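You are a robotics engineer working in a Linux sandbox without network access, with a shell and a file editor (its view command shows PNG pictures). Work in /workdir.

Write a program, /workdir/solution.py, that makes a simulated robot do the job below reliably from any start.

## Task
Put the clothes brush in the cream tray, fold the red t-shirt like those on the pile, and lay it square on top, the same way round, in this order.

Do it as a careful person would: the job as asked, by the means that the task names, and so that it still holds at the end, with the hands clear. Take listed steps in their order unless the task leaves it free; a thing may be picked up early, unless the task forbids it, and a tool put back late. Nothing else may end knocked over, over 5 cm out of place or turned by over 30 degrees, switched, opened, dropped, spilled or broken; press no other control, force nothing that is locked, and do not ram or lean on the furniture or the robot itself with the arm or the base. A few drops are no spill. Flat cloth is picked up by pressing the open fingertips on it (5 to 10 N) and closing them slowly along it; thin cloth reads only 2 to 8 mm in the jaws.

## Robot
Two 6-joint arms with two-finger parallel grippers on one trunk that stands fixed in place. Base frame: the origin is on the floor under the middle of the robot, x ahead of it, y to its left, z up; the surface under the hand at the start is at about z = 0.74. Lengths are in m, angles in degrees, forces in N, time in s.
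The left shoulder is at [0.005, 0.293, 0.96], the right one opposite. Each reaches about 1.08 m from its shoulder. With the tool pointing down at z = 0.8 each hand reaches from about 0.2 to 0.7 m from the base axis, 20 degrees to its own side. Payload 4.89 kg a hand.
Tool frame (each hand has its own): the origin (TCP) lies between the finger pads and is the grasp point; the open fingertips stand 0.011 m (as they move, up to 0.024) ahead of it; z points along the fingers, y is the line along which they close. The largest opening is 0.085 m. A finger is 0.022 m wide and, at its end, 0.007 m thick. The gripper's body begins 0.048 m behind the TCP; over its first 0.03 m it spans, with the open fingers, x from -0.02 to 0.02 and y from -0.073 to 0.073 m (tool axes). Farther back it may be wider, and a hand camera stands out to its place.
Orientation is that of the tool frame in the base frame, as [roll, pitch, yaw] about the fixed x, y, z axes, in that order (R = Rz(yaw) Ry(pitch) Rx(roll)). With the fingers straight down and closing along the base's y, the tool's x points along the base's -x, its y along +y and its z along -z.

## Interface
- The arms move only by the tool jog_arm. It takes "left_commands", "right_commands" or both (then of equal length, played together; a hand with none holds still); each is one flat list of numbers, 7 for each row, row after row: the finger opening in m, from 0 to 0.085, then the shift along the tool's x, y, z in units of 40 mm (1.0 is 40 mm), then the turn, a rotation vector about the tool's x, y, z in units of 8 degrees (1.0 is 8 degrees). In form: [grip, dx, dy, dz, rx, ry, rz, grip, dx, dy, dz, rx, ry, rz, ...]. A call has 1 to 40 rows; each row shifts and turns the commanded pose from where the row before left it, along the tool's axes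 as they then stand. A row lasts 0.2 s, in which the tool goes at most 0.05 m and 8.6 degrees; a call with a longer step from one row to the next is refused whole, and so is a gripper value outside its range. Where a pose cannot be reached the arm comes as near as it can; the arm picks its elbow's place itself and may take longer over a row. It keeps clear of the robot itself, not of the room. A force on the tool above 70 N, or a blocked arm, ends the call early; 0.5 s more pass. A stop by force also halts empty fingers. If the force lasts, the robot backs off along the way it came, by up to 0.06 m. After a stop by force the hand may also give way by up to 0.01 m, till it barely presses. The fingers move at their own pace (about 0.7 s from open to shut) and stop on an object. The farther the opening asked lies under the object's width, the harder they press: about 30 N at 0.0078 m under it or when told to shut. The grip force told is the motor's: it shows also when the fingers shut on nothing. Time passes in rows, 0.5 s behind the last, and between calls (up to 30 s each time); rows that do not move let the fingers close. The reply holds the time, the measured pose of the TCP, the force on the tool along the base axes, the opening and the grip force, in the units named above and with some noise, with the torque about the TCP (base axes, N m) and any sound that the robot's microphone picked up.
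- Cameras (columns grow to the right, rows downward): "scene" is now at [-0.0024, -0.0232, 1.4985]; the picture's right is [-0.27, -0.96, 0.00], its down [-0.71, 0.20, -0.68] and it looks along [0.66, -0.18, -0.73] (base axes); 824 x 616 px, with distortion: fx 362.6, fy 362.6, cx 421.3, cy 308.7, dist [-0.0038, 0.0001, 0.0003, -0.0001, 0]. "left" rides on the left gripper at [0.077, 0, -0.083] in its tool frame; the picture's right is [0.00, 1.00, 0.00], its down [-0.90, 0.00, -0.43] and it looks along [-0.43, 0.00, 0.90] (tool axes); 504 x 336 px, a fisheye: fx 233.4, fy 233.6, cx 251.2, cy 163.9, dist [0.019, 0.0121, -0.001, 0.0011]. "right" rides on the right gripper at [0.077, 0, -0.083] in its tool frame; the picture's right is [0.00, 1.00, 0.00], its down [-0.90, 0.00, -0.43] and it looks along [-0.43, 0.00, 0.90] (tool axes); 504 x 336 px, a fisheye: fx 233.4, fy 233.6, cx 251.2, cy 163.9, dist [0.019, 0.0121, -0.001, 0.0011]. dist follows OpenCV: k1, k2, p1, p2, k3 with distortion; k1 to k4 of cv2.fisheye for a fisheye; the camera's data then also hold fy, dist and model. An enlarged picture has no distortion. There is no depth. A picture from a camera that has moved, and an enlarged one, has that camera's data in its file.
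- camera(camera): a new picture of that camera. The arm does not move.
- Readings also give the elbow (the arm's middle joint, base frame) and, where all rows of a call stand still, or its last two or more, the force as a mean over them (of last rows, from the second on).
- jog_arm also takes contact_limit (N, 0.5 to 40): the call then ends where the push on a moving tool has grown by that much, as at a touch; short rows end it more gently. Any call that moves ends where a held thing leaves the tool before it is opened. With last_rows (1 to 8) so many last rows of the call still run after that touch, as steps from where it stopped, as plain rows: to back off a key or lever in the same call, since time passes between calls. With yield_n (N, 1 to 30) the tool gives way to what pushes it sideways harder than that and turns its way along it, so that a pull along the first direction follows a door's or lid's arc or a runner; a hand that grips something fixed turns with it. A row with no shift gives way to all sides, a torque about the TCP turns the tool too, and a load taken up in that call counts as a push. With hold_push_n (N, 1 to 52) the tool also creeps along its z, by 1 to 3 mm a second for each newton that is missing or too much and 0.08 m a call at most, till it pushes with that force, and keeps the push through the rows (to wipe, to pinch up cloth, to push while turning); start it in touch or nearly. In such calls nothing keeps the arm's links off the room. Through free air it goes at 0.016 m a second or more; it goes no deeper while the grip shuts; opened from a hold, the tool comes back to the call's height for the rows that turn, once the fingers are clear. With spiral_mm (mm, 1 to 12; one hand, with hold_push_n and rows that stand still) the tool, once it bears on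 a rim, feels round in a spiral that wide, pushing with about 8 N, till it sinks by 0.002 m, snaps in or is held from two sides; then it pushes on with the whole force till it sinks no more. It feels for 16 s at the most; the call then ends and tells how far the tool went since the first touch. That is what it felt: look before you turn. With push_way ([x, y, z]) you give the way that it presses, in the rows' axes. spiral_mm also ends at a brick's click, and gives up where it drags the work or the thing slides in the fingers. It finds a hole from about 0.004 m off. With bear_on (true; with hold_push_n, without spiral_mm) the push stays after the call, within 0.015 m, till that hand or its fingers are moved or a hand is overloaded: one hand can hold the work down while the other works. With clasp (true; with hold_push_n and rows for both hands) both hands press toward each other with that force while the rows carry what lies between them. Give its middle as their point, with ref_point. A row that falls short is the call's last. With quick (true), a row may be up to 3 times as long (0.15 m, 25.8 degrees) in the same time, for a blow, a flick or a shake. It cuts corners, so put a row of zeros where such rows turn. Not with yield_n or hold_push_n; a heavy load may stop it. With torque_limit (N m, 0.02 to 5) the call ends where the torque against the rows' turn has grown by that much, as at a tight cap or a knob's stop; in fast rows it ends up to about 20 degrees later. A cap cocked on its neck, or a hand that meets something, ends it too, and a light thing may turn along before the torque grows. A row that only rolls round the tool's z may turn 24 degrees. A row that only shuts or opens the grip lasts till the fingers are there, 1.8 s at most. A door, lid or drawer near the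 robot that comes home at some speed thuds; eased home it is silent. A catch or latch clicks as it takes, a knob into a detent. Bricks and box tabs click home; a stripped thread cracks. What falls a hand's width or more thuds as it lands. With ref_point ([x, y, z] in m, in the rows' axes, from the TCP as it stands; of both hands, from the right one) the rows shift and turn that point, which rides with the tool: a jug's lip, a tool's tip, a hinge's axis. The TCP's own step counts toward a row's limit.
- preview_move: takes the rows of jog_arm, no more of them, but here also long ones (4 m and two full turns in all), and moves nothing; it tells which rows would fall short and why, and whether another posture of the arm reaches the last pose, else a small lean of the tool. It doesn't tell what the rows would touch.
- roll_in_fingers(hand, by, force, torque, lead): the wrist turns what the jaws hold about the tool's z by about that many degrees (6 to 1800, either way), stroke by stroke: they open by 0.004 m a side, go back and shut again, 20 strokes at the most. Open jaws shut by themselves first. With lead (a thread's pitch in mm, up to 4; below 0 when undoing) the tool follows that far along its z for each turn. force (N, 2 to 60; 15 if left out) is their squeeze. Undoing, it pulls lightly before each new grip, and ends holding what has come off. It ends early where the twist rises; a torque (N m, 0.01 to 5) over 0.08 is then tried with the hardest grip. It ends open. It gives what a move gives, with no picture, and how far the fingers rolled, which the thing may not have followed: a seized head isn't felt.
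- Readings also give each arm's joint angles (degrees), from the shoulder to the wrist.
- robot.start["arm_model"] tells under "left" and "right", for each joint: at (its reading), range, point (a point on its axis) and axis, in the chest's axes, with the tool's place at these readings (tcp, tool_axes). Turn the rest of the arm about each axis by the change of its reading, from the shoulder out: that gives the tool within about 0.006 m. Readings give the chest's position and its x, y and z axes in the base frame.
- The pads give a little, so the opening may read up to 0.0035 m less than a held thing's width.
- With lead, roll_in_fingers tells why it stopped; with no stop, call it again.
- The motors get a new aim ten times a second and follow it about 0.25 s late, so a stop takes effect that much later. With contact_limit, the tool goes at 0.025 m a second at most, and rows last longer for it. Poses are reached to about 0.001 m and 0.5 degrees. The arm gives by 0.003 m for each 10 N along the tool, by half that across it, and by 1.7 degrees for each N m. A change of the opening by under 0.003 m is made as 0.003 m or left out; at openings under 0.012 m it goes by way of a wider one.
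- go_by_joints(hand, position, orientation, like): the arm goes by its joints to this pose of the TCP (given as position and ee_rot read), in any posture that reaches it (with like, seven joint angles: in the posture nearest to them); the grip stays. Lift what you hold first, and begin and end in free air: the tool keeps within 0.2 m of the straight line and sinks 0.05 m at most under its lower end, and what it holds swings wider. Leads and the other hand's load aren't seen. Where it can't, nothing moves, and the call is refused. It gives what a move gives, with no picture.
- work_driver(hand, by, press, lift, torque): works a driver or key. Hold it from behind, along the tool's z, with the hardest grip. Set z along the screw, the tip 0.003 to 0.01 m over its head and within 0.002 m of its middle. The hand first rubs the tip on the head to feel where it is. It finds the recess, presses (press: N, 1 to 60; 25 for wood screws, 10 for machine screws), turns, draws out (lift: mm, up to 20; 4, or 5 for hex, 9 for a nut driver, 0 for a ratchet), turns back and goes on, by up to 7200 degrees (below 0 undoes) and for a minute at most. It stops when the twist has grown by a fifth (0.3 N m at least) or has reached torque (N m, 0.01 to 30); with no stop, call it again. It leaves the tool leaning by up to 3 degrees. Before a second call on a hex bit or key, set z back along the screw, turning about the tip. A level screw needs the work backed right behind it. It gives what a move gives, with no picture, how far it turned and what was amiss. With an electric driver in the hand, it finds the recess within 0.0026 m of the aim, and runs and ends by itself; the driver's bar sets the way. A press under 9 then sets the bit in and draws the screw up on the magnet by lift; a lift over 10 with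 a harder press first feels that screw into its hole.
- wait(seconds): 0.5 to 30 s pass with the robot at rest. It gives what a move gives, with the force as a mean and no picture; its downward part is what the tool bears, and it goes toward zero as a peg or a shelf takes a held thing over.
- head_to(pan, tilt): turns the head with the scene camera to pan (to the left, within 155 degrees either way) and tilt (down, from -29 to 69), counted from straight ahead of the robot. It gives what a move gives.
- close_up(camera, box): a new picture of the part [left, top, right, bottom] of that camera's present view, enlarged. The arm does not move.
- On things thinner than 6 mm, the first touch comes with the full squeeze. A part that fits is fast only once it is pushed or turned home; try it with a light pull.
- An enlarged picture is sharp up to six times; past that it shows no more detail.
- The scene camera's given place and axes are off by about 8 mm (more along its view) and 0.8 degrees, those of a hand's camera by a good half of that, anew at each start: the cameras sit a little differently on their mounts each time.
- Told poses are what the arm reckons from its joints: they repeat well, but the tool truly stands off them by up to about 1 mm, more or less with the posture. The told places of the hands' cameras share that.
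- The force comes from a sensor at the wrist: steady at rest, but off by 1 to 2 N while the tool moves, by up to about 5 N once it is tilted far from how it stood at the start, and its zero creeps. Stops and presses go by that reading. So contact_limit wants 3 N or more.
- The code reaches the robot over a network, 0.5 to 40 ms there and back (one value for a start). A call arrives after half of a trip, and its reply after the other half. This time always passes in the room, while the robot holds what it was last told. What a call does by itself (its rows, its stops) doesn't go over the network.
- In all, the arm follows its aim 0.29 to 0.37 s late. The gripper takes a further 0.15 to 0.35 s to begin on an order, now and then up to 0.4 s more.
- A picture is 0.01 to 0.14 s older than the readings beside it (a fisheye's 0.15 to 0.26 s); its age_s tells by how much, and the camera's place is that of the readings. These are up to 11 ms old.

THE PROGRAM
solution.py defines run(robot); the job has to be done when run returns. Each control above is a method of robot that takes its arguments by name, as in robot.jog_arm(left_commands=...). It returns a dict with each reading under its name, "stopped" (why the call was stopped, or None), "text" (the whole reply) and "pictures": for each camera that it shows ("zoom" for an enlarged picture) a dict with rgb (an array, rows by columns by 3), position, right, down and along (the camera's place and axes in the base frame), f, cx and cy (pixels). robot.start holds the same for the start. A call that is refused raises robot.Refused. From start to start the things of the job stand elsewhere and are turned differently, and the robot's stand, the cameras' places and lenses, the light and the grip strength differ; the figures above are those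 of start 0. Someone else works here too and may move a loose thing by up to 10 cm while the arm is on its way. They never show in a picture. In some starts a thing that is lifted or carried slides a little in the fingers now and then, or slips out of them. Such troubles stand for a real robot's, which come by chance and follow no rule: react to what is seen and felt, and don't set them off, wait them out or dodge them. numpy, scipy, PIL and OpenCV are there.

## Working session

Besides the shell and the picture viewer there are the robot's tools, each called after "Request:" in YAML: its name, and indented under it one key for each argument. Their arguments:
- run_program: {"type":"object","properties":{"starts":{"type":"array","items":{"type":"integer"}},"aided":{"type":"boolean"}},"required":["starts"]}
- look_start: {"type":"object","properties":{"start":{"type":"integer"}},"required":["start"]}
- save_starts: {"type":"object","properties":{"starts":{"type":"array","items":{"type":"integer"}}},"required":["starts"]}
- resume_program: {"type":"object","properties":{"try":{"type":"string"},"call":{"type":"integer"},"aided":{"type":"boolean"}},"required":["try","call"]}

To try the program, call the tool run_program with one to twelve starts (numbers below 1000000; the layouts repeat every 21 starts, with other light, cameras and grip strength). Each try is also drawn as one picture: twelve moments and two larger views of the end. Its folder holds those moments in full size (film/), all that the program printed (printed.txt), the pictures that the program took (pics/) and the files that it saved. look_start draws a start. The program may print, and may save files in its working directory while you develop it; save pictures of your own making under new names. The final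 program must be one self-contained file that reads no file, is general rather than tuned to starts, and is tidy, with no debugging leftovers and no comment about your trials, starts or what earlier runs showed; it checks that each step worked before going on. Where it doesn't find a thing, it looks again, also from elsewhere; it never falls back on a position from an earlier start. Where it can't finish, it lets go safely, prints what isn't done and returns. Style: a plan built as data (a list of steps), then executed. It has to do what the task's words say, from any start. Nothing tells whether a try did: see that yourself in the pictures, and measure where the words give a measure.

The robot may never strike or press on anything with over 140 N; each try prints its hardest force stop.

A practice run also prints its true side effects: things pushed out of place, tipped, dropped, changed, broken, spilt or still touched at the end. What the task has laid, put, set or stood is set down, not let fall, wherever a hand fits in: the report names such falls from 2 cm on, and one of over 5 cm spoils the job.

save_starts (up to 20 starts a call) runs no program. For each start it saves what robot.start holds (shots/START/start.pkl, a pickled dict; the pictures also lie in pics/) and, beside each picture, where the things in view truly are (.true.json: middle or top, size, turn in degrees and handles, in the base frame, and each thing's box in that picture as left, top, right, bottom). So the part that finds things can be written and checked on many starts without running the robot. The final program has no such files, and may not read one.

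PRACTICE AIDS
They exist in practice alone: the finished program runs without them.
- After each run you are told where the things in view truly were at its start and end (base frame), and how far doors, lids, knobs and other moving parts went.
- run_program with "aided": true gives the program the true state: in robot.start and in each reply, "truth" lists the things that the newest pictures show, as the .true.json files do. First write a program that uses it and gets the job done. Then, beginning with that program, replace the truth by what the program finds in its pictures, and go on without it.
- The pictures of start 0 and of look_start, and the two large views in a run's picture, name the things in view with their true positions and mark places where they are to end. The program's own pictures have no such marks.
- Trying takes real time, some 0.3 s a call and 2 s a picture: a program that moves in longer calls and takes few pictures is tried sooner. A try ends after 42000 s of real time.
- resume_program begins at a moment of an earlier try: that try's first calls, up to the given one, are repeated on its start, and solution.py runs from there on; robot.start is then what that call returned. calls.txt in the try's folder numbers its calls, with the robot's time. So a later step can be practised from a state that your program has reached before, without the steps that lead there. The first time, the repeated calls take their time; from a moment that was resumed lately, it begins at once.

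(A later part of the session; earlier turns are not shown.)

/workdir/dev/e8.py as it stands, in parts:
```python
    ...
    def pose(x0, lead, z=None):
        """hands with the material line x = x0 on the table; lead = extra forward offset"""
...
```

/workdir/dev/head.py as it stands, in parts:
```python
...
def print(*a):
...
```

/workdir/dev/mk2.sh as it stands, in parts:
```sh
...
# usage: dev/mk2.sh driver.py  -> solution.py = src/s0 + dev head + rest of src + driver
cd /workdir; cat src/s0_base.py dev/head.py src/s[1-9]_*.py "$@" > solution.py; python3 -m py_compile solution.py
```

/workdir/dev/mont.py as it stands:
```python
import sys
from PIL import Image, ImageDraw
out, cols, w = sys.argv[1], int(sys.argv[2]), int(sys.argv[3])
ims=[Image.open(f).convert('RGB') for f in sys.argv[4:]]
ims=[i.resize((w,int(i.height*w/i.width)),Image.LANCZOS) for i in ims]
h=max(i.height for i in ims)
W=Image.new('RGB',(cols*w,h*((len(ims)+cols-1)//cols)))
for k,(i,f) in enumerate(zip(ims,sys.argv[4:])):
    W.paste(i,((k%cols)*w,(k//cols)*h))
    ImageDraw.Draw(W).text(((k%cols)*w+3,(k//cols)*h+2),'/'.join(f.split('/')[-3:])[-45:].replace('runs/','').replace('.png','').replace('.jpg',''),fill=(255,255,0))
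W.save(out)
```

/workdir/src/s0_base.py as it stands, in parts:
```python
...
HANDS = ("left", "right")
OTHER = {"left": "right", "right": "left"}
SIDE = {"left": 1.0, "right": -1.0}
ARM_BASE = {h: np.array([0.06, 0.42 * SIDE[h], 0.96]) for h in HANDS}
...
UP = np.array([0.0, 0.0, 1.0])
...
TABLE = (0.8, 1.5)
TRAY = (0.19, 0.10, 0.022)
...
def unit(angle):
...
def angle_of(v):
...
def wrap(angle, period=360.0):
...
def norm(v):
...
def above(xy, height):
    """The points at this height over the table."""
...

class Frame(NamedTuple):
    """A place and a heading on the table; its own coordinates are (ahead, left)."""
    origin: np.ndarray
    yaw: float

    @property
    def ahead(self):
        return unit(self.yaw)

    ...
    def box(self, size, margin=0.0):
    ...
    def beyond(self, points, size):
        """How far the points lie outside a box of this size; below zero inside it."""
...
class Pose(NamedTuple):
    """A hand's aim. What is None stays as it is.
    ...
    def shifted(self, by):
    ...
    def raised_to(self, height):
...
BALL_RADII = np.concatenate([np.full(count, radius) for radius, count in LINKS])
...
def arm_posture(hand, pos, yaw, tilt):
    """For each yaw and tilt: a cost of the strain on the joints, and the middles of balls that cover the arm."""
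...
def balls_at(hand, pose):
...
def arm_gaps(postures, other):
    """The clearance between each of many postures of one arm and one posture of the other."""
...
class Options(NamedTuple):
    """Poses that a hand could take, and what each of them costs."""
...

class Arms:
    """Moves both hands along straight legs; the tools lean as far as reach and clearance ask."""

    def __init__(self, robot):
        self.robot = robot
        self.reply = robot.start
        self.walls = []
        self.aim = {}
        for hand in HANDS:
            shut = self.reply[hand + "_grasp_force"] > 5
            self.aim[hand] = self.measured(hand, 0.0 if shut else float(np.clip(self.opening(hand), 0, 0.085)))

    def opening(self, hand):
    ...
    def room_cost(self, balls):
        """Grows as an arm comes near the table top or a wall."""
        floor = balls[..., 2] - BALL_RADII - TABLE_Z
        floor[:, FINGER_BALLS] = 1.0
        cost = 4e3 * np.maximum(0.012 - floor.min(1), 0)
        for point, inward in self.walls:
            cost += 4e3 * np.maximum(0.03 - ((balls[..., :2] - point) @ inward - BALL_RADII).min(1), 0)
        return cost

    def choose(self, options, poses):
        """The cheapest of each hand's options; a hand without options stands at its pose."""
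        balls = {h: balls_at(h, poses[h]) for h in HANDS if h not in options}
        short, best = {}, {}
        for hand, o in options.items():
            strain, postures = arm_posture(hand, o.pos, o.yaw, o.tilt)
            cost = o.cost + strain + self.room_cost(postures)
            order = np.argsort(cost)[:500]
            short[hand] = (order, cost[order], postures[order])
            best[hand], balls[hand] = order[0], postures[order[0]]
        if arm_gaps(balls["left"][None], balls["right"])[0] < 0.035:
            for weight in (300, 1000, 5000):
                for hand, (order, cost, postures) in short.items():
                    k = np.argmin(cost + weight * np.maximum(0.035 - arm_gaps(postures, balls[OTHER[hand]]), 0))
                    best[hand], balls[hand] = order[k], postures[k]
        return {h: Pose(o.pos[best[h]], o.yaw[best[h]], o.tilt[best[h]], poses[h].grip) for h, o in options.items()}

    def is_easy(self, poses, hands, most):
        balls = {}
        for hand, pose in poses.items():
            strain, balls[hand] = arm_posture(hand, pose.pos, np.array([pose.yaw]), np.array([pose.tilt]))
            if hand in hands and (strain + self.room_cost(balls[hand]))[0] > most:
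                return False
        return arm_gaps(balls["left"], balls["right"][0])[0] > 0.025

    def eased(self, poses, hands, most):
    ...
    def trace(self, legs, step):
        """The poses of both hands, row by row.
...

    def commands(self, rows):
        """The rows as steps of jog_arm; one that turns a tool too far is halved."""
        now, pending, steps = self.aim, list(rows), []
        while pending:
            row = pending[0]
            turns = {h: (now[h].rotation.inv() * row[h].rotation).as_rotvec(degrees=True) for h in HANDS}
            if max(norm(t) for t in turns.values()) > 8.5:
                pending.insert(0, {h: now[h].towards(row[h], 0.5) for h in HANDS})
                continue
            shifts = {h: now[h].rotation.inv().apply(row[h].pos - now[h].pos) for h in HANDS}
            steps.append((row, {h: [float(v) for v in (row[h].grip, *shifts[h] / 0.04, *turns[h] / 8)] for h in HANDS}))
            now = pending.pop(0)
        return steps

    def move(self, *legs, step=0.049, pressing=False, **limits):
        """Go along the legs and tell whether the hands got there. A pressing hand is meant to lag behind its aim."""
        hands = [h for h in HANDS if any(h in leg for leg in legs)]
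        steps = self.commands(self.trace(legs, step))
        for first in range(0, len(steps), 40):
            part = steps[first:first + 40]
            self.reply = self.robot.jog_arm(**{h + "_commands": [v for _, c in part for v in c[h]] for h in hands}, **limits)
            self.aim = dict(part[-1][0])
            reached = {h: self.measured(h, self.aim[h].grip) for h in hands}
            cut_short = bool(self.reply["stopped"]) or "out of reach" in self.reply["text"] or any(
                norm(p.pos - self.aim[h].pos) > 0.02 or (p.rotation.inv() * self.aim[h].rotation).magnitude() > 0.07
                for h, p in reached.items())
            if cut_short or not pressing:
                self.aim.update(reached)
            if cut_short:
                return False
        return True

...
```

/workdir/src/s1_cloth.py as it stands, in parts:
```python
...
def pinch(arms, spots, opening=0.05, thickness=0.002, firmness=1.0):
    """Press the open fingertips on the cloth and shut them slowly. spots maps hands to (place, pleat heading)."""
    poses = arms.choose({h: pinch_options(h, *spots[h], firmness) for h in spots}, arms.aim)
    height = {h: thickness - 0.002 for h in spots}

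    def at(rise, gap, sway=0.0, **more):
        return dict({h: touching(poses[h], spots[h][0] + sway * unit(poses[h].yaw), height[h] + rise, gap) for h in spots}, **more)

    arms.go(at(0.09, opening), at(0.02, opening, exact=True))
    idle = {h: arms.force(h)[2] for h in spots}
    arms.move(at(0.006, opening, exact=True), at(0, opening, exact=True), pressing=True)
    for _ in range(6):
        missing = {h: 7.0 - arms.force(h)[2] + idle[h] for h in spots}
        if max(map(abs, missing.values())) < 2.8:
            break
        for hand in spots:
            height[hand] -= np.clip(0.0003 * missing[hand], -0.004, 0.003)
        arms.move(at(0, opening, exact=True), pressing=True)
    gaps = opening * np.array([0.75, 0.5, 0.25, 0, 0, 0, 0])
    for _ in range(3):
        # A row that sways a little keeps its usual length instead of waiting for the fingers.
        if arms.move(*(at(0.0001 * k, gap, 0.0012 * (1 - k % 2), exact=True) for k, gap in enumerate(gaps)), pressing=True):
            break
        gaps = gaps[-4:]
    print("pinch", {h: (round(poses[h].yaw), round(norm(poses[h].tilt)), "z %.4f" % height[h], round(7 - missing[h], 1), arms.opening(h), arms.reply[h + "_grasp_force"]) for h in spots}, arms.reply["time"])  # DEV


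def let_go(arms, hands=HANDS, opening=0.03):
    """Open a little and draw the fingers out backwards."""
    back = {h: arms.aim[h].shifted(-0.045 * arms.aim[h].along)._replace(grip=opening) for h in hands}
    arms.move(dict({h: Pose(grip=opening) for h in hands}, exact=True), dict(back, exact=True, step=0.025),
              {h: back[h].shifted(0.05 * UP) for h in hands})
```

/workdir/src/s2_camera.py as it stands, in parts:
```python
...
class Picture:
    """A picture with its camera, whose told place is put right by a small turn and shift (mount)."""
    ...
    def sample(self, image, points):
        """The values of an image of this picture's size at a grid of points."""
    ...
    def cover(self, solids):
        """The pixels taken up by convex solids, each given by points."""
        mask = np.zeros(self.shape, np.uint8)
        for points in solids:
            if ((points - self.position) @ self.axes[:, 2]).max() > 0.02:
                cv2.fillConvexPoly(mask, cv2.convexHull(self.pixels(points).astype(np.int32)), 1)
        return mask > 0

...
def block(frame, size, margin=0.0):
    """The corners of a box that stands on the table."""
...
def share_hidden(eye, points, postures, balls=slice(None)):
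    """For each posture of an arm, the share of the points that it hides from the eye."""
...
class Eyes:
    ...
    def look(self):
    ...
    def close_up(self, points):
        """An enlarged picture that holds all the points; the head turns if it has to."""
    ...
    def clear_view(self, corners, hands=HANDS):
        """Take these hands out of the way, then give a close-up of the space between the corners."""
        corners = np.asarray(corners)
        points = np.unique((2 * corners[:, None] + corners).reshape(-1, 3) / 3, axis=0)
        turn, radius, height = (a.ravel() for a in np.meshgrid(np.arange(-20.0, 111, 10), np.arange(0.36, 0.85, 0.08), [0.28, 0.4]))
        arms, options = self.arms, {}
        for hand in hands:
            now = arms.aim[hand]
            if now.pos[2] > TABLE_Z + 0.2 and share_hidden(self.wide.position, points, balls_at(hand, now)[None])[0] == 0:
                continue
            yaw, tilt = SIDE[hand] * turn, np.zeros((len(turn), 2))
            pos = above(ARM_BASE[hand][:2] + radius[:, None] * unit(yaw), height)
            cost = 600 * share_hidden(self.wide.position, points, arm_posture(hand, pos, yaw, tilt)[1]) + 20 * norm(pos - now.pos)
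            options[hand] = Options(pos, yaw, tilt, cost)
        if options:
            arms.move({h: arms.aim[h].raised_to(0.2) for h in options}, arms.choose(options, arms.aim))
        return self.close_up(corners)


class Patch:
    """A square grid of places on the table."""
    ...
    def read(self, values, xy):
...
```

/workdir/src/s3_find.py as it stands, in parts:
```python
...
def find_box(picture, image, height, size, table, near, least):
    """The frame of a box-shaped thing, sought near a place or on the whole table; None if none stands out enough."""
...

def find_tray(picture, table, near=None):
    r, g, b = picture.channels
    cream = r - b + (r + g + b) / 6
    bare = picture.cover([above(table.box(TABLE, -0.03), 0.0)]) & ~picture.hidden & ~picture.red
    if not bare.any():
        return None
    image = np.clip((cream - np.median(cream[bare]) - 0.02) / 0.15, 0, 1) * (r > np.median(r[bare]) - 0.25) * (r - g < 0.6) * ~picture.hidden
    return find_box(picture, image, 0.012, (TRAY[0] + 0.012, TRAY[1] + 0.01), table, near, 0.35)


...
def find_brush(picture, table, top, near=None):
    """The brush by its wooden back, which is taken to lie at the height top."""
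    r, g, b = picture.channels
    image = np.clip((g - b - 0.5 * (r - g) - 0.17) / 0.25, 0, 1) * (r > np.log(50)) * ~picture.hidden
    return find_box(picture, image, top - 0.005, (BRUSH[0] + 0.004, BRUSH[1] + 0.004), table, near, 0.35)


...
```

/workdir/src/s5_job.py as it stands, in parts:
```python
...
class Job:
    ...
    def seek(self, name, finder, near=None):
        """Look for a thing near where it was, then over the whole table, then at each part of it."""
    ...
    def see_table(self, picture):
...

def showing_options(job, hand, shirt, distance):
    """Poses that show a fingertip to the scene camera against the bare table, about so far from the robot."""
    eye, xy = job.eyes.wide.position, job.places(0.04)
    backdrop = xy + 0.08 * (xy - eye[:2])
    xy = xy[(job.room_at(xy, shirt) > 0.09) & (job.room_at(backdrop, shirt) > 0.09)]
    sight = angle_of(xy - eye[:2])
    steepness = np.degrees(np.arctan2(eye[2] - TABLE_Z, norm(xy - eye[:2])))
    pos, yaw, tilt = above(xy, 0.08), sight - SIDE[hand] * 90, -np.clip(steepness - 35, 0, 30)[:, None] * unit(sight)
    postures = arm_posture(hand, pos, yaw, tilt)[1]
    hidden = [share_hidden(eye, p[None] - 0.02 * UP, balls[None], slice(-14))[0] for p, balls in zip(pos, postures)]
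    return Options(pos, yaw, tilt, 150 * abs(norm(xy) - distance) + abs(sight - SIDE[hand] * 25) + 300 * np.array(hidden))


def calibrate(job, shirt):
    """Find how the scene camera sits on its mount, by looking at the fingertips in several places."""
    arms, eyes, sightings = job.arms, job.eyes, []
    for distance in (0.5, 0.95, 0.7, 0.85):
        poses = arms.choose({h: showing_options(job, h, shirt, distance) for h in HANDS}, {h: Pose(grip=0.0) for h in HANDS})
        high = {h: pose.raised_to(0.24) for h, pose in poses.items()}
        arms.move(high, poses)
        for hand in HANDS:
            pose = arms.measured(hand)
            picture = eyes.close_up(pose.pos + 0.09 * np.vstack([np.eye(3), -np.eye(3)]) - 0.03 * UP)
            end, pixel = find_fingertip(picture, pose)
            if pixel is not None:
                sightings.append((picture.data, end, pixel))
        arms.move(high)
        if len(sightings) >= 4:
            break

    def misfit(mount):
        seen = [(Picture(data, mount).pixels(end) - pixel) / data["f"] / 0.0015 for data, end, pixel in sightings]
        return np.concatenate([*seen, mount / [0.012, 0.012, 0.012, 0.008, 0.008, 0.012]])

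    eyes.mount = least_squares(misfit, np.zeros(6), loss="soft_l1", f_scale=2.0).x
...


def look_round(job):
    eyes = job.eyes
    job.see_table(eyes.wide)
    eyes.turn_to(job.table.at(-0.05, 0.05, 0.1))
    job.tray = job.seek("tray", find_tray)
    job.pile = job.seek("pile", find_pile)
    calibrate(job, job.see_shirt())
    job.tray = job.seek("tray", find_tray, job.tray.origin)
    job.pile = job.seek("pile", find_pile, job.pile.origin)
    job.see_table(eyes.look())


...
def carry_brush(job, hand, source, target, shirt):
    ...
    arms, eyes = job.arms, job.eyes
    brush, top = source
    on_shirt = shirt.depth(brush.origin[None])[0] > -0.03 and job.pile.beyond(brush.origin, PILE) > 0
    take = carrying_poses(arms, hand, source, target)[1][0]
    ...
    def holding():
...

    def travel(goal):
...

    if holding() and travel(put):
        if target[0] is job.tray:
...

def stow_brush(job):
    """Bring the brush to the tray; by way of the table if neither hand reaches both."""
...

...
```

```bash
cd /workdir && for s in 2 5 11 7; do echo "=== $s"; cut -c1-260 runs/019_start$s/log.txt; done
```

```text
=== 2
   box (0.202, 0.11) contrast 0.66 Frame(origin=array([0.58 , 0.553]), yaw=-5.75)
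   box (0.377, 0.291) contrast 0.79 Frame(origin=array([ 0.649, -0.34 ]), yaw=-6.25)
   tip 0.86 [0.484 0.319 0.799] 0.003 -0.0015
   tip 0.84 [ 0.478 -0.075  0.799] -0.0075 -0.003
   tip 0.87 [0.861 0.401 0.797] 0.0075 0.0015
   tip 0.82 [ 0.75  -0.582  0.794] -0.016 0.0055
mount [0.0015, 0.0091, 0.0054, -0.001, 0.0014, -0.0114] [ 0.1 -0.2 -0.2  0.4 -0.1 -0.   0.2 -0.1  0.1  0.8  0.5 -0.1  0.2 -0.9]
   box (0.202, 0.11) contrast 0.80 Frame(origin=array([0.581, 0.549]), yaw=-6.75)
   box (0.377, 0.291) contrast 0.79 Frame(origin=array([ 0.646, -0.353]), yaw=-6.75)
table -6.75 d 0.338 v0 0.848
looked t 21.2 real 33 | l [0.495, 0.342, 1.14] y-10 t[-0.0, -0.0] F[0.0, 0.4, -0.1] o0.0 g32.2 | r [0.501, -0.419, 1.14] y-0 t[0.0, -0.0] F[-0.4, -0.2, -0.1] o0.0 g32.2
   box (0.134, 0.046) contrast 0.83 Frame(origin=array([ 0.618, -0.279]), yaw=4.25)
   box (0.202, 0.11) contrast 0.79 Frame(origin=array([0.582, 0.549]), yaw=-6.25)
   box (0.134, 0.046) contrast 0.82 Frame(origin=array([ 0.622, -0.28 ]), yaw=5.75)
   box (0.202, 0.11) contrast 0.52 Frame(origin=array([0.581, 0.545]), yaw=-10.25)
brush left 0.042 Pose(pos=array([0.582, 0.549, 0.772]), yaw=-6.4605041620543044, tilt=array([14.938, -1.397]), grip=array(0.02)) stopped in row 6 (left hand): the force on the tool changed by as much as was asked; the commanded pose now lies on the row's line,
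   box (0.134, 0.046) contrast 0.57 Frame(origin=array([0.497, 0.765]), yaw=-7.25)
   box (0.134, 0.046) contrast 0.56 Frame(origin=array([0.833, 0.541]), yaw=-94.75)
   box (0.202, 0.11) contrast 0.79 Frame(origin=array([0.581, 0.549]), yaw=-6.25)
   box (0.134, 0.046) contrast 0.11 Frame(origin=array([0.739, 0.766]), yaw=-42.75)
   box (0.134, 0.046) contrast 0.57 Frame(origin=array([0.497, 0.765]), yaw=-7.25)
   box (0.134, 0.046) contrast 0.80 Frame(origin=array([0.567, 0.294]), yaw=10.25)
   box (0.202, 0.11) contrast 0.79 Frame(origin=array([0.581, 0.549]), yaw=-6.25)
   box (0.134, 0.046) contrast 0.80 Frame(origin=array([0.571, 0.295]), yaw=10.25)
   box (0.202, 0.11) contrast 0.52 Frame(origin=array([0.581, 0.541]), yaw=-10.75)
brush left 0.042 Pose(pos=array([0.582, 0.549, 0.772]), yaw=-6.100087266506927, tilt=array([ 0.089, -0.11 ]), grip=array(0.02)) stopped in row 7 (left hand): the force on the tool changed by as much as was asked; the commanded pose now lies on the row's line, 
   box (0.134, 0.046) contrast 0.80 Frame(origin=array([0.552, 0.521]), yaw=-6.25)
   box (0.134, 0.046) contrast 0.82 Frame(origin=array([0.582, 0.549]), yaw=-6.25)
   box (0.202, 0.11) contrast 0.53 Frame(origin=array([0.581, 0.547]), yaw=-6.75)
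stowed t 74.9 real 122 | l [0.476, 0.268, 1.139] y-20 t[-0.0, 0.0] F[0.0, 0.4, 0.5] o0.0196 g0.1 | r [0.474, -0.27, 1.14] y20 t[0.0, 0.0] F[-0.8, 0.0, 0.6] o0.0 g32.2
ERR cream tray [0.003 0.003] 0.2 [0.577, 0.545, 0.751] -97.0
ERR folded red t-shirt [-0.01  -0.001] -0.8 [0.656, -0.353, 0.769] -96.0
ERR brush in tray [0.    0.002] 0.759 0.2
   box (0.377, 0.291) contrast 0.79 Frame(origin=array([ 0.645, -0.352]), yaw=-6.75)
push right -0.080 83.25 10.0 cost 3
   box (0.377, 0.291) contrast 0.79 Frame(origin=array([ 0.641, -0.42 ]), yaw=-6.25)
push right -0.012 83.75 10.0 cost 4
   box (0.377, 0.291) contrast 0.79 Frame(origin=array([ 0.64 , -0.421]), yaw=-6.25)
ERR cream tray [0.003 0.003] 0.2 [0.577, 0.545, 0.751] -97.0
ERR folded red t-shirt [-0.01 -0.  ] -1.2 [0.65, -0.422, 0.769] -95.0
ERR brush in tray [0.    0.002] 0.759 0.2
   box (0.377, 0.291) contrast 0.79 Frame(origin=array([ 0.641, -0.421]), yaw=-6.25)
push right 0.069 83.75 0.0 cost 71
   box (0.377, 0.291) contrast 0.79 Frame(origin=array([ 0.645, -0.361]), yaw=-4.75)
ERR cream tray [0.003 0.003] 0.2 [0.577, 0.545, 0.751] -97.0
ERR folded red t-shirt [-0.008  0.   ] -1.8 [0.653, -0.362, 0.769] -93.0
ERR brush in tray [0.    0.002] 0.759 0.2
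slid t 103.9 real 154 | l [0.476, 0.268, 1.139] y-20 t[-0.0, 0.0] F[0.0, 0.1, -0.3] o0.0196 g0.0 | r [0.5, -0.419, 1.14] y-0 t[0.0, 0.0] F[-0.2, -0.2, 0.6] o0.0753 g0.0
=== 5
   box (0.202, 0.11) contrast 0.59 Frame(origin=array([0.549, 0.558]), yaw=0.25)
   box (0.377, 0.291) contrast 0.80 Frame(origin=array([ 0.61 , -0.357]), yaw=-11.75)
   tip 0.89 [0.472 0.277 0.8  ] -0.0025 0.014
   tip 0.84 [ 0.465 -0.073  0.801] 0.0135 0.01
   tip 0.89 [0.838 0.392 0.796] -0.0075 0.0085
   tip 0.84 [ 0.868 -0.438  0.798] 0.0225 0.0025
mount [0.0035, -0.0082, -0.0039, -0.0031, -0.0041, 0.0153] [-0.1 -0.7  0.1  0.5  0.1  0.5 -0.2 -0.3  0.3 -0.7 -0.3 -0.4 -0.5  1.3]
   box (0.202, 0.11) contrast 0.78 Frame(origin=array([0.555, 0.566]), yaw=0.25)
   box (0.377, 0.291) contrast 0.80 Frame(origin=array([ 0.625, -0.342]), yaw=-11.75)
table -0.5 d 0.371 v0 0.801
looked t 20.3 real 32 | l [0.474, 0.268, 1.14] y-20 t[0.0, 0.0] F[0.2, 0.5, -0.1] o0.0 g18.9 | r [0.548, -0.242, 1.14] y20 t[0.0, -0.0] F[0.5, -0.4, 0.2] o0.0 g15.3
   box (0.134, 0.046) contrast 0.83 Frame(origin=array([ 0.604, -0.267]), yaw=0.0)
   box (0.202, 0.11) contrast 0.77 Frame(origin=array([0.554, 0.566]), yaw=0.0)
   box (0.134, 0.046) contrast 0.81 Frame(origin=array([ 0.611, -0.264]), yaw=0.0)
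STOPPED 28.7 None ['left hand out of reach, approached as far as the arm can: row 4 (row 4: the arm would meet the other arm; short by 0.005 m and 3.0 degrees)']
=== 11
   box (0.202, 0.11) contrast 0.75 Frame(origin=array([0.656, 0.465]), yaw=7.25)
   box (0.377, 0.291) contrast 0.68 Frame(origin=array([ 0.934, -0.397]), yaw=20.25)
   tip 0.86 [0.735 0.315 0.798] -0.014 -0.0055
   tip 0.86 [0.633 0.184 0.797] 0.0115 -0.0115
   tip 0.88 [0.846 0.412 0.797] -0.014 -0.001
   tip 0.87 [0.634 0.184 0.798] 0.0115 -0.0115
mount [-0.0034, -0.0059, 0.0102, -0.0013, 0.0051, -0.0133] [-0.   0.3  0.   0.2 -0.1 -0.8  0.   0.3 -0.3 -0.5  0.9 -0.2  0.6 -1.1]
   box (0.202, 0.11) contrast 0.82 Frame(origin=array([0.644, 0.477]), yaw=6.75)
   box (0.377, 0.291) contrast 0.73 Frame(origin=array([ 0.913, -0.385]), yaw=21.25)
table 7.0 d 0.524 v0 0.626
looked t 18.6 real 36 | l [0.414, 0.484, 1.139] y10 t[0.0, -0.0] F[-0.5, 0.2, 0.0] o0.0 g27.8 | r [0.659, -0.419, 1.14] y-0 t[0.0, -0.0] F[0.1, 0.3, 0.0] o0.0 g24.1
   box (0.134, 0.046) contrast 0.83 Frame(origin=array([ 0.851, -0.333]), yaw=34.0)
   box (0.202, 0.11) contrast 0.82 Frame(origin=array([0.645, 0.478]), yaw=6.5)
   box (0.134, 0.046) contrast 0.78 Frame(origin=array([ 0.845, -0.336]), yaw=34.5)
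brush right 0.0419 Pose(pos=array([0.607, 0.182, 0.767]), yaw=8.300000000000033, tilt=array([ 0., -0.]), grip=array(0.02)) stopped in row 6 (right hand): the force on the tool changed by as much as was asked; the commanded pose now lies on the row's line, as f
   box (0.134, 0.046) contrast 0.75 Frame(origin=array([0.577, 0.172]), yaw=9.0)
   box (0.134, 0.046) contrast 0.79 Frame(origin=array([0.608, 0.181]), yaw=9.0)
   box (0.202, 0.11) contrast 0.82 Frame(origin=array([0.644, 0.478]), yaw=6.5)
   box (0.134, 0.046) contrast 0.78 Frame(origin=array([0.616, 0.186]), yaw=8.5)
   box (0.202, 0.11) contrast 0.51 Frame(origin=array([0.643, 0.477]), yaw=6.5)
brush left 0.0416 Pose(pos=array([0.645, 0.478, 0.772]), yaw=6.400087266506933, tilt=array([0.088, 0.111]), grip=array(0.02)) stopped in row 7 (left hand): the force on the tool changed by as much as was asked; the commanded pose now lies on the row's line, as
   box (0.134, 0.046) contrast 0.50 Frame(origin=array([0.763, 0.506]), yaw=18.5)
   box (0.134, 0.046) contrast 0.52 Frame(origin=array([0.806, 0.534]), yaw=18.5)
   box (0.202, 0.11) contrast 0.82 Frame(origin=array([0.644, 0.477]), yaw=6.5)
   box (0.134, 0.046) contrast 0.00 Frame(origin=array([1.034, 0.757]), yaw=-3.5)
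   box (0.134, 0.046) contrast 0.39 Frame(origin=array([0.8  , 0.716]), yaw=3.5)
   box (0.134, 0.046) contrast 0.00 Frame(origin=array([0.523, 0.54 ]), yaw=-65.0)
   box (0.134, 0.046) contrast 0.69 Frame(origin=array([ 0.883, -0.746]), yaw=7.0)
   box (0.134, 0.046) contrast 0.09 Frame(origin=array([ 0.922, -0.765]), yaw=19.0)
   box (0.134, 0.046) contrast 0.39 Frame(origin=array([0.647, 0.697]), yaw=11.0)
   box (0.134, 0.046) contrast 0.07 Frame(origin=array([0.554, 0.14 ]), yaw=-9.5)
   box (0.134, 0.046) contrast 0.68 Frame(origin=array([ 0.915, -0.743]), yaw=4.0)
   box (0.134, 0.046) contrast 0.21 Frame(origin=array([ 0.81 , -0.774]), yaw=16.0)
   box (0.134, 0.046) contrast 0.04 Frame(origin=array([0.523, 0.131]), yaw=2.0)
   box (0.134, 0.046) contrast 0.06 Frame(origin=array([0.554, 0.14 ]), yaw=-9.5)
=== 7
   box (0.202, 0.11) contrast 0.63 Frame(origin=array([ 0.844, -0.146]), yaw=-40.75)
   box (0.377, 0.291) contrast 0.75 Frame(origin=array([ 0.299, -0.813]), yaw=-44.75)
   tip 0.89 [ 0.67  -0.248  0.795] -0.003 -0.0075
   tip 0.86 [ 0.907 -0.396  0.796] -0.0005 -0.0055
   tip 0.89 [ 0.672 -0.249  0.797] -0.003 -0.007
   tip 0.86 [ 0.906 -0.395  0.798] -0.0005 -0.005
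mount [-0.0026, 0.0027, 0.0029, -0.0002, 0.0023, -0.0055] [-0.1  0.2  0.2 -0.  -0.2  0.   0.1 -0.2 -0.2  0.2  0.2 -0.   0.3 -0.5]
   box (0.202, 0.11) contrast 0.80 Frame(origin=array([ 0.835, -0.143]), yaw=-41.25)
   box (0.377, 0.291) contrast 0.79 Frame(origin=array([ 0.293, -0.806]), yaw=-45.75)
table 48.25 d -0.804 v0 -0.040
looked t 22.6 real 34 | l [0.775, 0.16, 1.019] y-20 t[-0.0, -0.0] F[0.0, 0.1, -0.1] o0.0 g22.2 | r [0.887, -0.273, 1.019] y10 t[8.0, 0.0] F[-0.2, -0.7, 0.0] o0.0 g21.8
   box (0.134, 0.046) contrast 0.00 Frame(origin=array([-0.254, -0.819]), yaw=-47.75)
   box (0.134, 0.046) contrast 0.00 Frame(origin=array([-0.254, -0.819]), yaw=-47.75)
STOPPED 34.7 stopped in row 8 (right hand): the force on the tool passed its limit at 119 N (the readings are from after the stop); t ['stopped in row 8 (right hand): the force on the tool passed its limit at 119 N (the readings are from after the stop); the c
   box (0.134, 0.046) contrast 0.52 Frame(origin=array([-0.013, -1.036]), yaw=-43.25)
   box (0.134, 0.046) contrast 0.27 Frame(origin=array([-0.431, -0.602]), yaw=55.75)
   box (0.134, 0.046) contrast 0.47 Frame(origin=array([-0.064, -0.991]), yaw=-37.75)
   box (0.134, 0.046) contrast 0.27 Frame(origin=array([-0.274, -0.802]), yaw=-43.25)
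STOPPED 42.8 stopped in row 9 (right hand): the force on the tool passed its limit at 170 N (the readings are from after the stop); t ['stopped in row 9 (right hand): the force on the tool passed its limit at 170 N (the readings are from after the stop); the c
   box (0.134, 0.046) contrast 0.40 Frame(origin=array([ 0.706, -1.474]), yaw=47.75)
   box (0.134, 0.046) contrast 0.00 Frame(origin=array([ 0.372, -0.761]), yaw=-42.25)
   box (0.134, 0.046) contrast 0.40 Frame(origin=array([-0.008, -1.043]), yaw=-42.75)
   box (0.134, 0.046) contrast 0.29 Frame(origin=array([ 0.306, -0.76 ]), yaw=127.75)
```

```bash
cd /workdir && for s in 0; do echo "=== $s"; cut -c1-260 runs/019_start$s/log.txt; done; ls runs/019_start7 runs/019_start7/pics | head -60; cut -c1-200 runs/019_start7/calls.txt | head -45
```

```text
=== 0
   box (0.202, 0.11) contrast 0.77 Frame(origin=array([0.563, 0.166]), yaw=2.5)
   box (0.377, 0.291) contrast 0.76 Frame(origin=array([ 0.705, -0.708]), yaw=5.5)
   tip 0.87 [0.508 0.008 0.8  ] 0.0015 0.019
   tip 0.81 [ 0.514 -0.107  0.799] 0.0025 0.0195
   tip 0.86 [0.861 0.266 0.797] 0.0045 0.0225
   tip 0.80 [ 0.899 -0.448  0.796] 0.009 0.0195
mount [0.0122, -0.0074, 0.0054, 0.0015, -0.0024, 0.0067] [ 0.3  0.3 -0.1 -0.   0.  -0.4 -0.4  0.   1.  -0.6  0.5  0.2 -0.3  0.6]
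   box (0.202, 0.11) contrast 0.82 Frame(origin=array([0.583, 0.167]), yaw=2.5)
   box (0.377, 0.291) contrast 0.76 Frame(origin=array([ 0.73 , -0.711]), yaw=4.5)
table 2.75 d 0.423 v0 0.385
looked t 30.1 real 45 | l [0.624, 0.214, 1.02] y-20 t[0.0, 0.0] F[0.3, -0.1, 0.2] o0.0 g24.5 | r [-0.172, -1.06, 1.02] y-110 t[0.0, -0.0] F[-0.9, 0.5, 0.1] o0.0 g24.4
   box (0.134, 0.046) contrast 0.82 Frame(origin=array([ 0.689, -0.644]), yaw=16.25)
   box (0.202, 0.11) contrast 0.81 Frame(origin=array([0.583, 0.167]), yaw=2.75)
   box (0.134, 0.046) contrast 0.81 Frame(origin=array([ 0.695, -0.646]), yaw=17.25)
STOPPED 51.6 stopped in row 24 (right hand): the held thing left the tool; the commanded pose is now the measured one ['stopped in row 24 (right hand): the held thing left the tool; the commanded pose is now the measured one']
brush right 0.0197 Pose(pos=array([0.597, 0.05 , 0.814]), yaw=4.999825466853288, tilt=array([ 0.208, -0.082]), grip=array(0.02)) stopped in row 24 (right hand): the held thing left the tool; the commanded pose is now the measured one
   box (0.134, 0.046) contrast 0.77 Frame(origin=array([ 0.564, -0.018]), yaw=16.75)
   box (0.134, 0.046) contrast 0.80 Frame(origin=array([ 0.597, -0.021]), yaw=16.75)
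   box (0.202, 0.11) contrast 0.79 Frame(origin=array([0.584, 0.166]), yaw=3.25)
   box (0.134, 0.046) contrast 0.79 Frame(origin=array([ 0.603, -0.019]), yaw=16.75)
   box (0.202, 0.11) contrast 0.37 Frame(origin=array([0.502, 0.169]), yaw=-1.25)
brush right 0.0416 Pose(pos=array([0.502, 0.17 , 0.79 ]), yaw=-1.0999127334930776, tilt=array([0.102, 0.098]), grip=array(0.02)) stopped in row 2 (right hand): the force on the tool changed by as much as was asked; the commanded pose now lies on the row's line
   box (0.134, 0.046) contrast 0.16 Frame(origin=array([0.575, 0.408]), yaw=14.25)
   box (0.134, 0.046) contrast 0.16 Frame(origin=array([0.6  , 0.136]), yaw=7.75)
   box (0.134, 0.046) contrast 0.50 Frame(origin=array([ 0.71 , -1.032]), yaw=-3.75)
   box (0.134, 0.046) contrast 0.22 Frame(origin=array([ 1.254, -0.94 ]), yaw=-86.25)
   box (0.134, 0.046) contrast 0.27 Frame(origin=array([0.583, 0.406]), yaw=-5.75)
   box (0.134, 0.046) contrast 0.15 Frame(origin=array([0.594, 0.204]), yaw=2.25)
   box (0.134, 0.046) contrast 0.60 Frame(origin=array([ 0.667, -1.03 ]), yaw=2.25)
   box (0.134, 0.046) contrast 0.26 Frame(origin=array([ 0.69 , -1.064]), yaw=2.75)
   box (0.134, 0.046) contrast 0.18 Frame(origin=array([ 0.842, -0.959]), yaw=-0.25)
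   box (0.134, 0.046) contrast 0.16 Frame(origin=array([ 0.89 , -1.012]), yaw=-0.25)
runs/019_start7:
calls.txt
film
film.png
log.txt
pics
printed.txt
solution.py

runs/019_start7/pics:
000_left.json
000_left.png
000_right.json
000_right.png
000_scene.json
000_scene.png
001_scene.json
001_scene.png
003_scene.json
003_scene.png
005_zoom.json
005_zoom.png
006_zoom.json
006_zoom.png
008_zoom.json
008_zoom.png
011_zoom.json
011_zoom.png
012_zoom.json
012_zoom.png
015_zoom.json
015_zoom.png
016_zoom.json
016_zoom.png
021_scene.json
021_scene.png
022_zoom.json
022_zoom.png
025_scene.json
025_scene.png
026_zoom.json
026_zoom.png
027_scene.json
027_scene.png
030_zoom.json
030_zoom.png
033_scene.json
033_scene.png
034_zoom.json
034_zoom.png
037_scene.json
037_scene.png
038_zoom.json
038_zoom.png
041_scene.json
041_scene.png
042_zoom.json
042_zoom.png
044_zoom.json
044_zoom.png
1 0.0 s camera
2 1.4 s head_to
3 1.4 s camera
4 6.4 s jog_arm
5 6.4 s close_up
6 6.5 s close_up
7 6.6 s close_up
8 11.5 s jog_arm
9 11.5 s close_up
10 11.6 s close_up
11 13.0 s jog_arm
12 14.7 s jog_arm
13 14.7 s close_up
14 14.8 s close_up
15 16.2 s jog_arm
16 19.5 s jog_arm
17 20.9 s head_to
18 20.9 s camera
19 20.9 s close_up
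20 22.6 s jog_arm
21 24.3 s head_to
22 24.3 s camera
23 24.3 s close_up
24 24.4 s camera
25 32.6 s jog_arm
26 32.6 s close_up
27 34.7 s jog_arm
28 35.8 s head_to
29 35.8 s camera
30 35.8 s close_up
31 39.1 s jog_arm
32 40.3 s head_to
33 40.3 s camera
34 40.3 s close_up
35 42.8 s jog_arm
36 44.1 s head_to
37 44.1 s camera
38 44.1 s close_up
39 48.5 s jog_arm
40 48.5 s close_up
```

```bash
cd /workdir
mkdir -p data/019 && for s in 0 2 4 5 7 11; do cp -r runs/019_start$s/pics data/019/$s; done; python3 dev/mont.py /tmp/m.png 3 520 runs/019_start7/pics/{003,021,027}_scene.png runs/019_start0/pics/003_scene.png $(ls runs/019_start0/pics/*_scene.png | tail -2); ls runs/019_start2/pics | grep png | tr '\n' ' '
```

```text
000_left.png 000_right.png 000_scene.png 001_scene.png 003_scene.png 005_zoom.png 006_zoom.png 007_zoom.png 010_zoom.png 011_zoom.png 015_zoom.png 016_zoom.png 020_zoom.png 022_zoom.png 023_scene.png 024_zoom.png 026_zoom.png 028_zoom.png 031_left.png 035_zoom.png 041_zoom.png 042_zoom.png 044_zoom.png 047_left.png 049_zoom.png 050_zoom.png 053_zoom.png 055_left.png 059_zoom.png 066_zoom.png 067_zoom.png 068_scene.png 070_zoom.png 074_zoom.png 078_zoom.png 079_scene.png 080_zoom.png 084_zoom.png 085_scene.png 
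```

View /tmp/m.png

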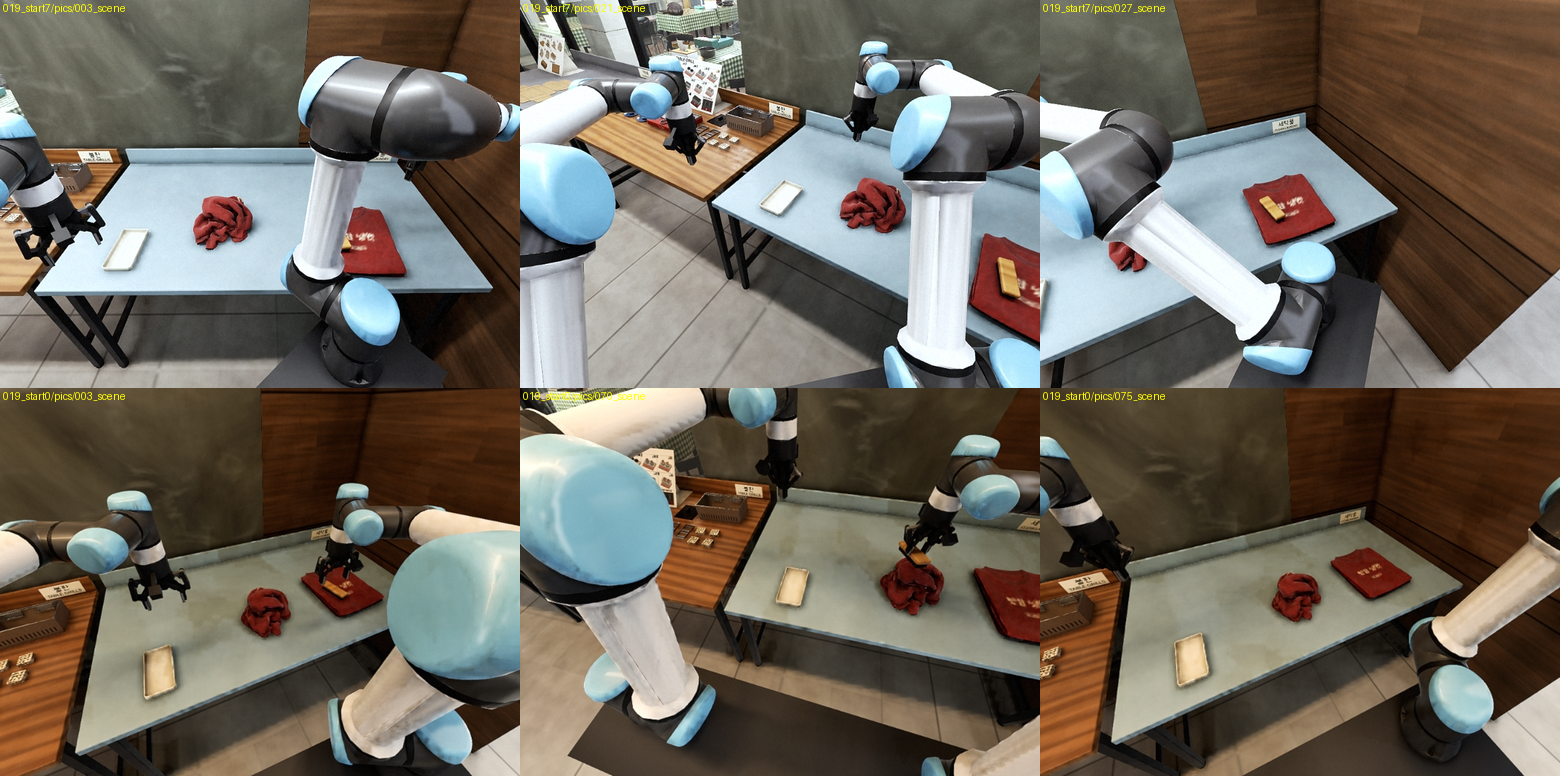

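```bash
cd /workdir && python3 - <<'EOF'
import re
def sub(path, a, b):
    s=open(path).read(); assert s.count(a)==1, (path, a, s.count(a)); open(path,'w').write(s.replace(a,b))
p='src/s0_base.py'
sub(p,'''            cost += 4e3 * np.maximum(0.03 - ((balls[..., :2] - point) @ inward - BALL_RADII).min(1), 0)
''','''            gap = ((balls[..., :2] - point) @ inward - BALL_RADII).min(1)
            cost += 3e3 * np.maximum(0.03 - gap, 0) + 2e5 * np.maximum(-gap, 0)
''')
sub(p,'''class Arms:
''','''def resting_options(hand, now):
    """Upright poses high over the table and beside the robot."""
    turn, radius, height = (a.ravel() for a in np.meshgrid(np.arange(-30.0, 101, 10), np.arange(0.36, 0.85, 0.08), [0.28, 0.4]))
    pos = above(ARM_BASE[hand][:2] + radius[:, None] * unit(SIDE[hand] * turn), height)
    return Options(pos, SIDE[hand] * turn, np.zeros((len(pos), 2)), 20 * norm(pos - now.pos))


class Arms:
''')
sub(p,'''        self.walls = []
''','''        self.walls = []
        self.holding = set()
''')
sub(p,'''        if arm_gaps(balls["left"][None], balls["right"])[0] < 0.035:
''','''        if len(self.holding | set(options)) == 2 and arm_gaps(balls["left"][None], balls["right"])[0] < 0.035:
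''')
sub(p,'''        """The cheapest of each hand's options; a hand without options stands at its pose."""''','''        """The cheapest of each hand's options. A hand without options stands at its pose, or gives way if it is empty."""''')
sub(p,'''        return arm_gaps(balls["left"], balls["right"][0])[0] > 0.025
''','''        return len(self.holding | set(hands)) < 2 or arm_gaps(balls["left"], balls["right"][0])[0] > 0.025
''')
sub(p,'''    def commands(self, rows):
''','''    def give_way(self, hand, rows):
        """Take this empty hand aside if the other arm needs its room for these rows."""
        way = np.vstack([balls_at(OTHER[hand], row[OTHER[hand]]) for row in [self.aim] + rows[::-2]])

        def gaps(postures):
            return np.min([arm_gaps(postures, balls) for balls in way.reshape(-1, len(BALL_RADII), 3)], 0)

        if gaps(balls_at(hand, self.aim[hand])[None])[0] < 0.03:
            rest = resting_options(hand, self.aim[hand])
            crowding = 3e3 * np.maximum(0.12 - gaps(arm_posture(hand, *rest[:3])[1]), 0)
            legs = [{hand: self.aim[hand].raised_to(0.2)}, self.choose({hand: rest._replace(cost=rest.cost + crowding)}, self.aim)]
            self.play([hand], self.trace(legs, 0.049))

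    def commands(self, rows):
''')
sub(p,'''        hands = [h for h in HANDS if any(h in leg for leg in legs)]
        steps = self.commands(self.trace(legs, step))
''','''        hands = [h for h in HANDS if any(h in leg for leg in legs)]
        rows = self.trace(legs, step)
        for idle in set(HANDS) - set(hands) - self.holding:
            self.give_way(idle, rows)
            rows = [{**row, idle: self.aim[idle]} for row in rows]
        return self.play(hands, rows, pressing, **limits)

    def play(self, hands, rows, pressing=False, **limits):
        steps = self.commands(rows)
''')
p='src/s1_cloth.py'
sub(p,'''        gaps = gaps[-4:]
''','''        gaps = gaps[-4:]
    arms.holding |= set(spots)
''')
sub(p,'''              {h: back[h].shifted(0.05 * UP) for h in hands})
''','''              {h: back[h].shifted(0.05 * UP) for h in hands})
    arms.holding -= set(hands)
''')
p='src/s2_camera.py'
sub(p,'''        turn, radius, height = (a.ravel() for a in np.meshgrid(np.arange(-20.0, 111, 10), np.arange(0.36, 0.85, 0.08), [0.28, 0.4]))
''','')
sub(p,'''            yaw, tilt = SIDE[hand] * turn, np.zeros((len(turn), 2))
            pos = above(ARM_BASE[hand][:2] + radius[:, None] * unit(yaw), height)
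            cost = 600 * share_hidden(self.wide.position, points, arm_posture(hand, pos, yaw, tilt)[1]) + 20 * norm(pos - now.pos)
            options[hand] = Options(pos, yaw, tilt, cost)
''','''            rest = resting_options(hand, now)
            options[hand] = rest._replace(cost=rest.cost + 600 * share_hidden(self.wide.position, points, arm_posture(hand, *rest[:3])[1]))
''')
p='src/s3_find.py'
sub(p,'''def find_tray(picture, table, near=None):
    r, g, b = picture.channels
    cream = r - b + (r + g + b) / 6
    bare = picture.cover([above(table.box(TABLE, -0.03), 0.0)]) & ~picture.hidden & ~picture.red
    if not bare.any():
        return None
    image = np.clip((cream - np.median(cream[bare]) - 0.02) / 0.15, 0, 1) * (r > np.median(r[bare]) - 0.25) * (r - g < 0.6) * ~picture.hidden
    return find_box(picture, image, 0.012, (TRAY[0] + 0.012, TRAY[1] + 0.01), table, near, 0.35)
''','''def on_table(picture, table):
    """The pixels that show the table top or what lies on it."""
    return picture.cover([above(table.box(TABLE, -0.03), 0.0)]) & ~picture.hidden


def creaminess(picture, table):
    """From 0 to 1 for each pixel, as it is lighter and warmer than the table."""
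    r, g, b = picture.channels
    cream, shown = r - b + (r + g + b) / 6, on_table(picture, table) & ~picture.red
    if not shown.any():
        return np.zeros(picture.shape)
    return np.clip((cream - np.median(cream[shown]) - 0.02) / 0.15, 0, 1) * (r > np.median(r[shown]) - 0.25) * (r - g < 0.6) * shown


def find_tray(picture, table, near=None):
    return find_box(picture, creaminess(picture, table), 0.012, (TRAY[0] + 0.012, TRAY[1] + 0.01), table, near, 0.35)


def tray_has_moved(picture, table, tray):
    """Whether some of the tray shows outside its known place; the hand may hide the rest."""
    patch = Patch(tray.origin, 0.2, 0.002)
    cream = picture.sample(creaminess(picture, table), above(patch.xy, 0.012)) > 0.5
    astray = ndimage.binary_opening(cream & (tray.beyond(patch.xy, TRAY) > 0.012), np.ones((5, 5)))
    print("   astray", astray.sum() * patch.cell ** 2)  # DEV
    return astray.sum() * patch.cell ** 2 > 0.001
''')
sub(p,"(r > np.log(50)) * ~picture.hidden","(r > np.log(50)) * on_table(picture, table)")
p='src/s2_camera.py'
sub(p,'''            if ((points - self.position) @ self.axes[:, 2]).max() > 0.02:
                cv2''','''            points = points[(points - self.position) @ self.axes[:, 2] > 0.02]
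            if len(points):
                cv2''')
p='src/s3_find.py'
sub(p,"picture.cover([above(table.box(TABLE, -0.03), 0.0)]) & ~picture.hidden","picture.cover([above(subdivided(table.box(TABLE, -0.03), 0.05), 0.0)]) & ~picture.hidden")
p='src/s0_base.py'
sub(p,'''class Frame(NamedTuple):''','''def subdivided(corners, step):
    """Points along the sides of a polygon."""
    sides = zip(corners, np.roll(corners, -1, 0))
    return np.vstack([np.linspace(a, b, 1 + int(norm(b - a) / step), endpoint=False) for a, b in sides])


class Frame(NamedTuple):''')
p='src/s5_job.py'
sub(p,'''    job.see_table(eyes.wide)
    eyes.turn_to''','''    first = eyes.wide
    job.see_table(first)
    eyes.turn_to''')
sub(p,'''    job.tray = job.seek("tray", find_tray, job.tray.origin)
    job.pile = job.seek("pile", find_pile, job.pile.origin)
    job.see_table(eyes.look())
''','''    job.see_table(Picture(first.data, eyes.mount, first.arm_balls))
    job.tray = job.seek("tray", find_tray, job.tray.origin)
    job.pile = job.seek("pile", find_pile, job.pile.origin)
''')
sub(p,'''def showing_options(job, hand, shirt, distance):''','''def showing_options(job, hand, shirt, distance, used):''')
sub(p,'''    return Options(pos, yaw, tilt, 150 * abs(norm(xy) - distance) + abs(sight - SIDE[hand] * 25) + 300 * np.array(hidden))''',
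'''    cost = 150 * abs(norm(xy) - distance) + abs(sight - job.table.yaw - SIDE[hand] * 25) + 300 * np.array(hidden)
    return Options(pos, yaw, tilt, cost + sum(300 * np.maximum(0.25 - norm(pos - place), 0) for place in used))''')
sub(p,'''        poses = arms.choose({h: showing_options(job, h, shirt, distance) for h in HANDS}, {h: Pose(grip=0.0) for h in HANDS})''',
'''        used = [end for _, end, _ in sightings]
        poses = arms.choose({h: showing_options(job, h, shirt, distance, used) for h in HANDS}, {h: Pose(grip=0.0) for h in HANDS})''')
s=open(p).read()
a=s.index("    if holding() and travel(put):"); b=s.index("def stow_brush")
s=s[:a]+'''    arrived = holding() and travel(put)
    for _ in range(3):
        if not (arrived and in_tray and tray_has_moved(eyes.close_up(block(job.tray, TRAY, 0.14)), job.table, job.tray)):
            break
        arrived = travel(put.shifted(np.append(0.22 * SIDE[hand] * job.table.left, 0)))
        job.tray = find_tray(eyes.close_up(block(job.tray, TRAY, 0.14)), job.table, job.tray.origin) or job.tray
        turn = wrap(job.tray.yaw - put.yaw, 180)
        put = Pose(above(job.tray.origin, target[1] - 0.002), put.yaw + turn, norm(put.tilt) * unit(angle_of(put.tilt) + turn))
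        arrived = arrived and travel(put)
    if arrived:
        arms.move({hand: put.shifted(0.02 * UP), "exact": True}, step=0.025)
    if holding():
        arms.move({hand: Pose(above(arms.aim[hand].pos, 0.02)), "exact": True}, step=0.005, contact_limit=3)
    print("brush", hand, arms.opening(hand), arms.aim[hand], str(arms.reply["stopped"])[:60])  # DEV
    arms.move({hand: Pose(grip=0.056), "exact": True}, {hand: Pose(arms.aim[hand].pos + 0.06 * UP), "exact": True})


'''+s[b:]
s=s.replace('''    brush, top = source
''','''    (brush, top), in_tray = source, target[0] is job.tray
''')
open(p,'w').write(s)
EOF
cat dev/tools.py; cat data/019/2/031_left.json | head -c 900; dev/mk2.sh dev/e15.py
```

```text
import sys, json, pickle, glob
import numpy as np, cv2
sys.path.insert(0,'/workdir/dev')
from lib0 import project, plan_view, red
def load(f):
    d=json.load(open(f.replace('.png','.json')))
    d={k:(np.array(v) if isinstance(v,list) else v) for k,v in d.items()}
    d['rgb']=cv2.imread(f)[...,::-1].copy()
    return d
def gridview(f,z,x0,x1,y0,y1,res=0.001,grid=0.1):
    v=plan_view(load(f),z,x0,x1,y0,y1,res)
    o=v.copy()
    for x in np.arange(np.ceil(x0/grid)*grid,x1,grid):
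        r=int((x1-x)/res); cv2.line(o,(0,r),(o.shape[1],r),(255,255,0),1); cv2.putText(v,'%.1f'%x,(2,r),0,0.4,(0,0,0),1)
    for y in np.arange(np.ceil(y0/grid)*grid,y1,grid):
        c=int((y1-y)/res); cv2.line(o,(c,0),(c,o.shape[0]),(255,255,0),1); cv2.putText(v,'%.1f'%y,(c,12),0,0.4,(0,0,0),1)
    return cv2.addWeighted(v,0.7,o,0.3,0)
def save(f,ims,cols=None):
    if isinstance(ims,list):
        cols=cols or len(ims)
        h=max(i.shape[0] for i in ims); w=max(i.shape[1] for i in ims)
        W=np.zeros((h*((len(ims)+cols-1)//cols),w*cols,3),np.uint8)
        for k,i in enumerate(ims): W[(k//cols)*h:(k//cols)*h+i.shape[0],(k%cols)*w:(k%cols)*w+i.shape[1]]=i
        ims=W
    cv2.imwrite(f,ims[...,::-1])
{"position": [0.5309, -0.262, 0.9704], "right": [-0.0567, 0.9618, -0.268], "down": [0.8401, 0.191, 0.5079], "along": [0.5396, -0.1963, -0.8187], "f": 233.4, "cx": 251.2, "cy": 163.9, "fy": 233.6, "dist": [0.019, 0.0121, -0.001, 0.0011], "model": "fisheye", "age_s": 0.194}
```

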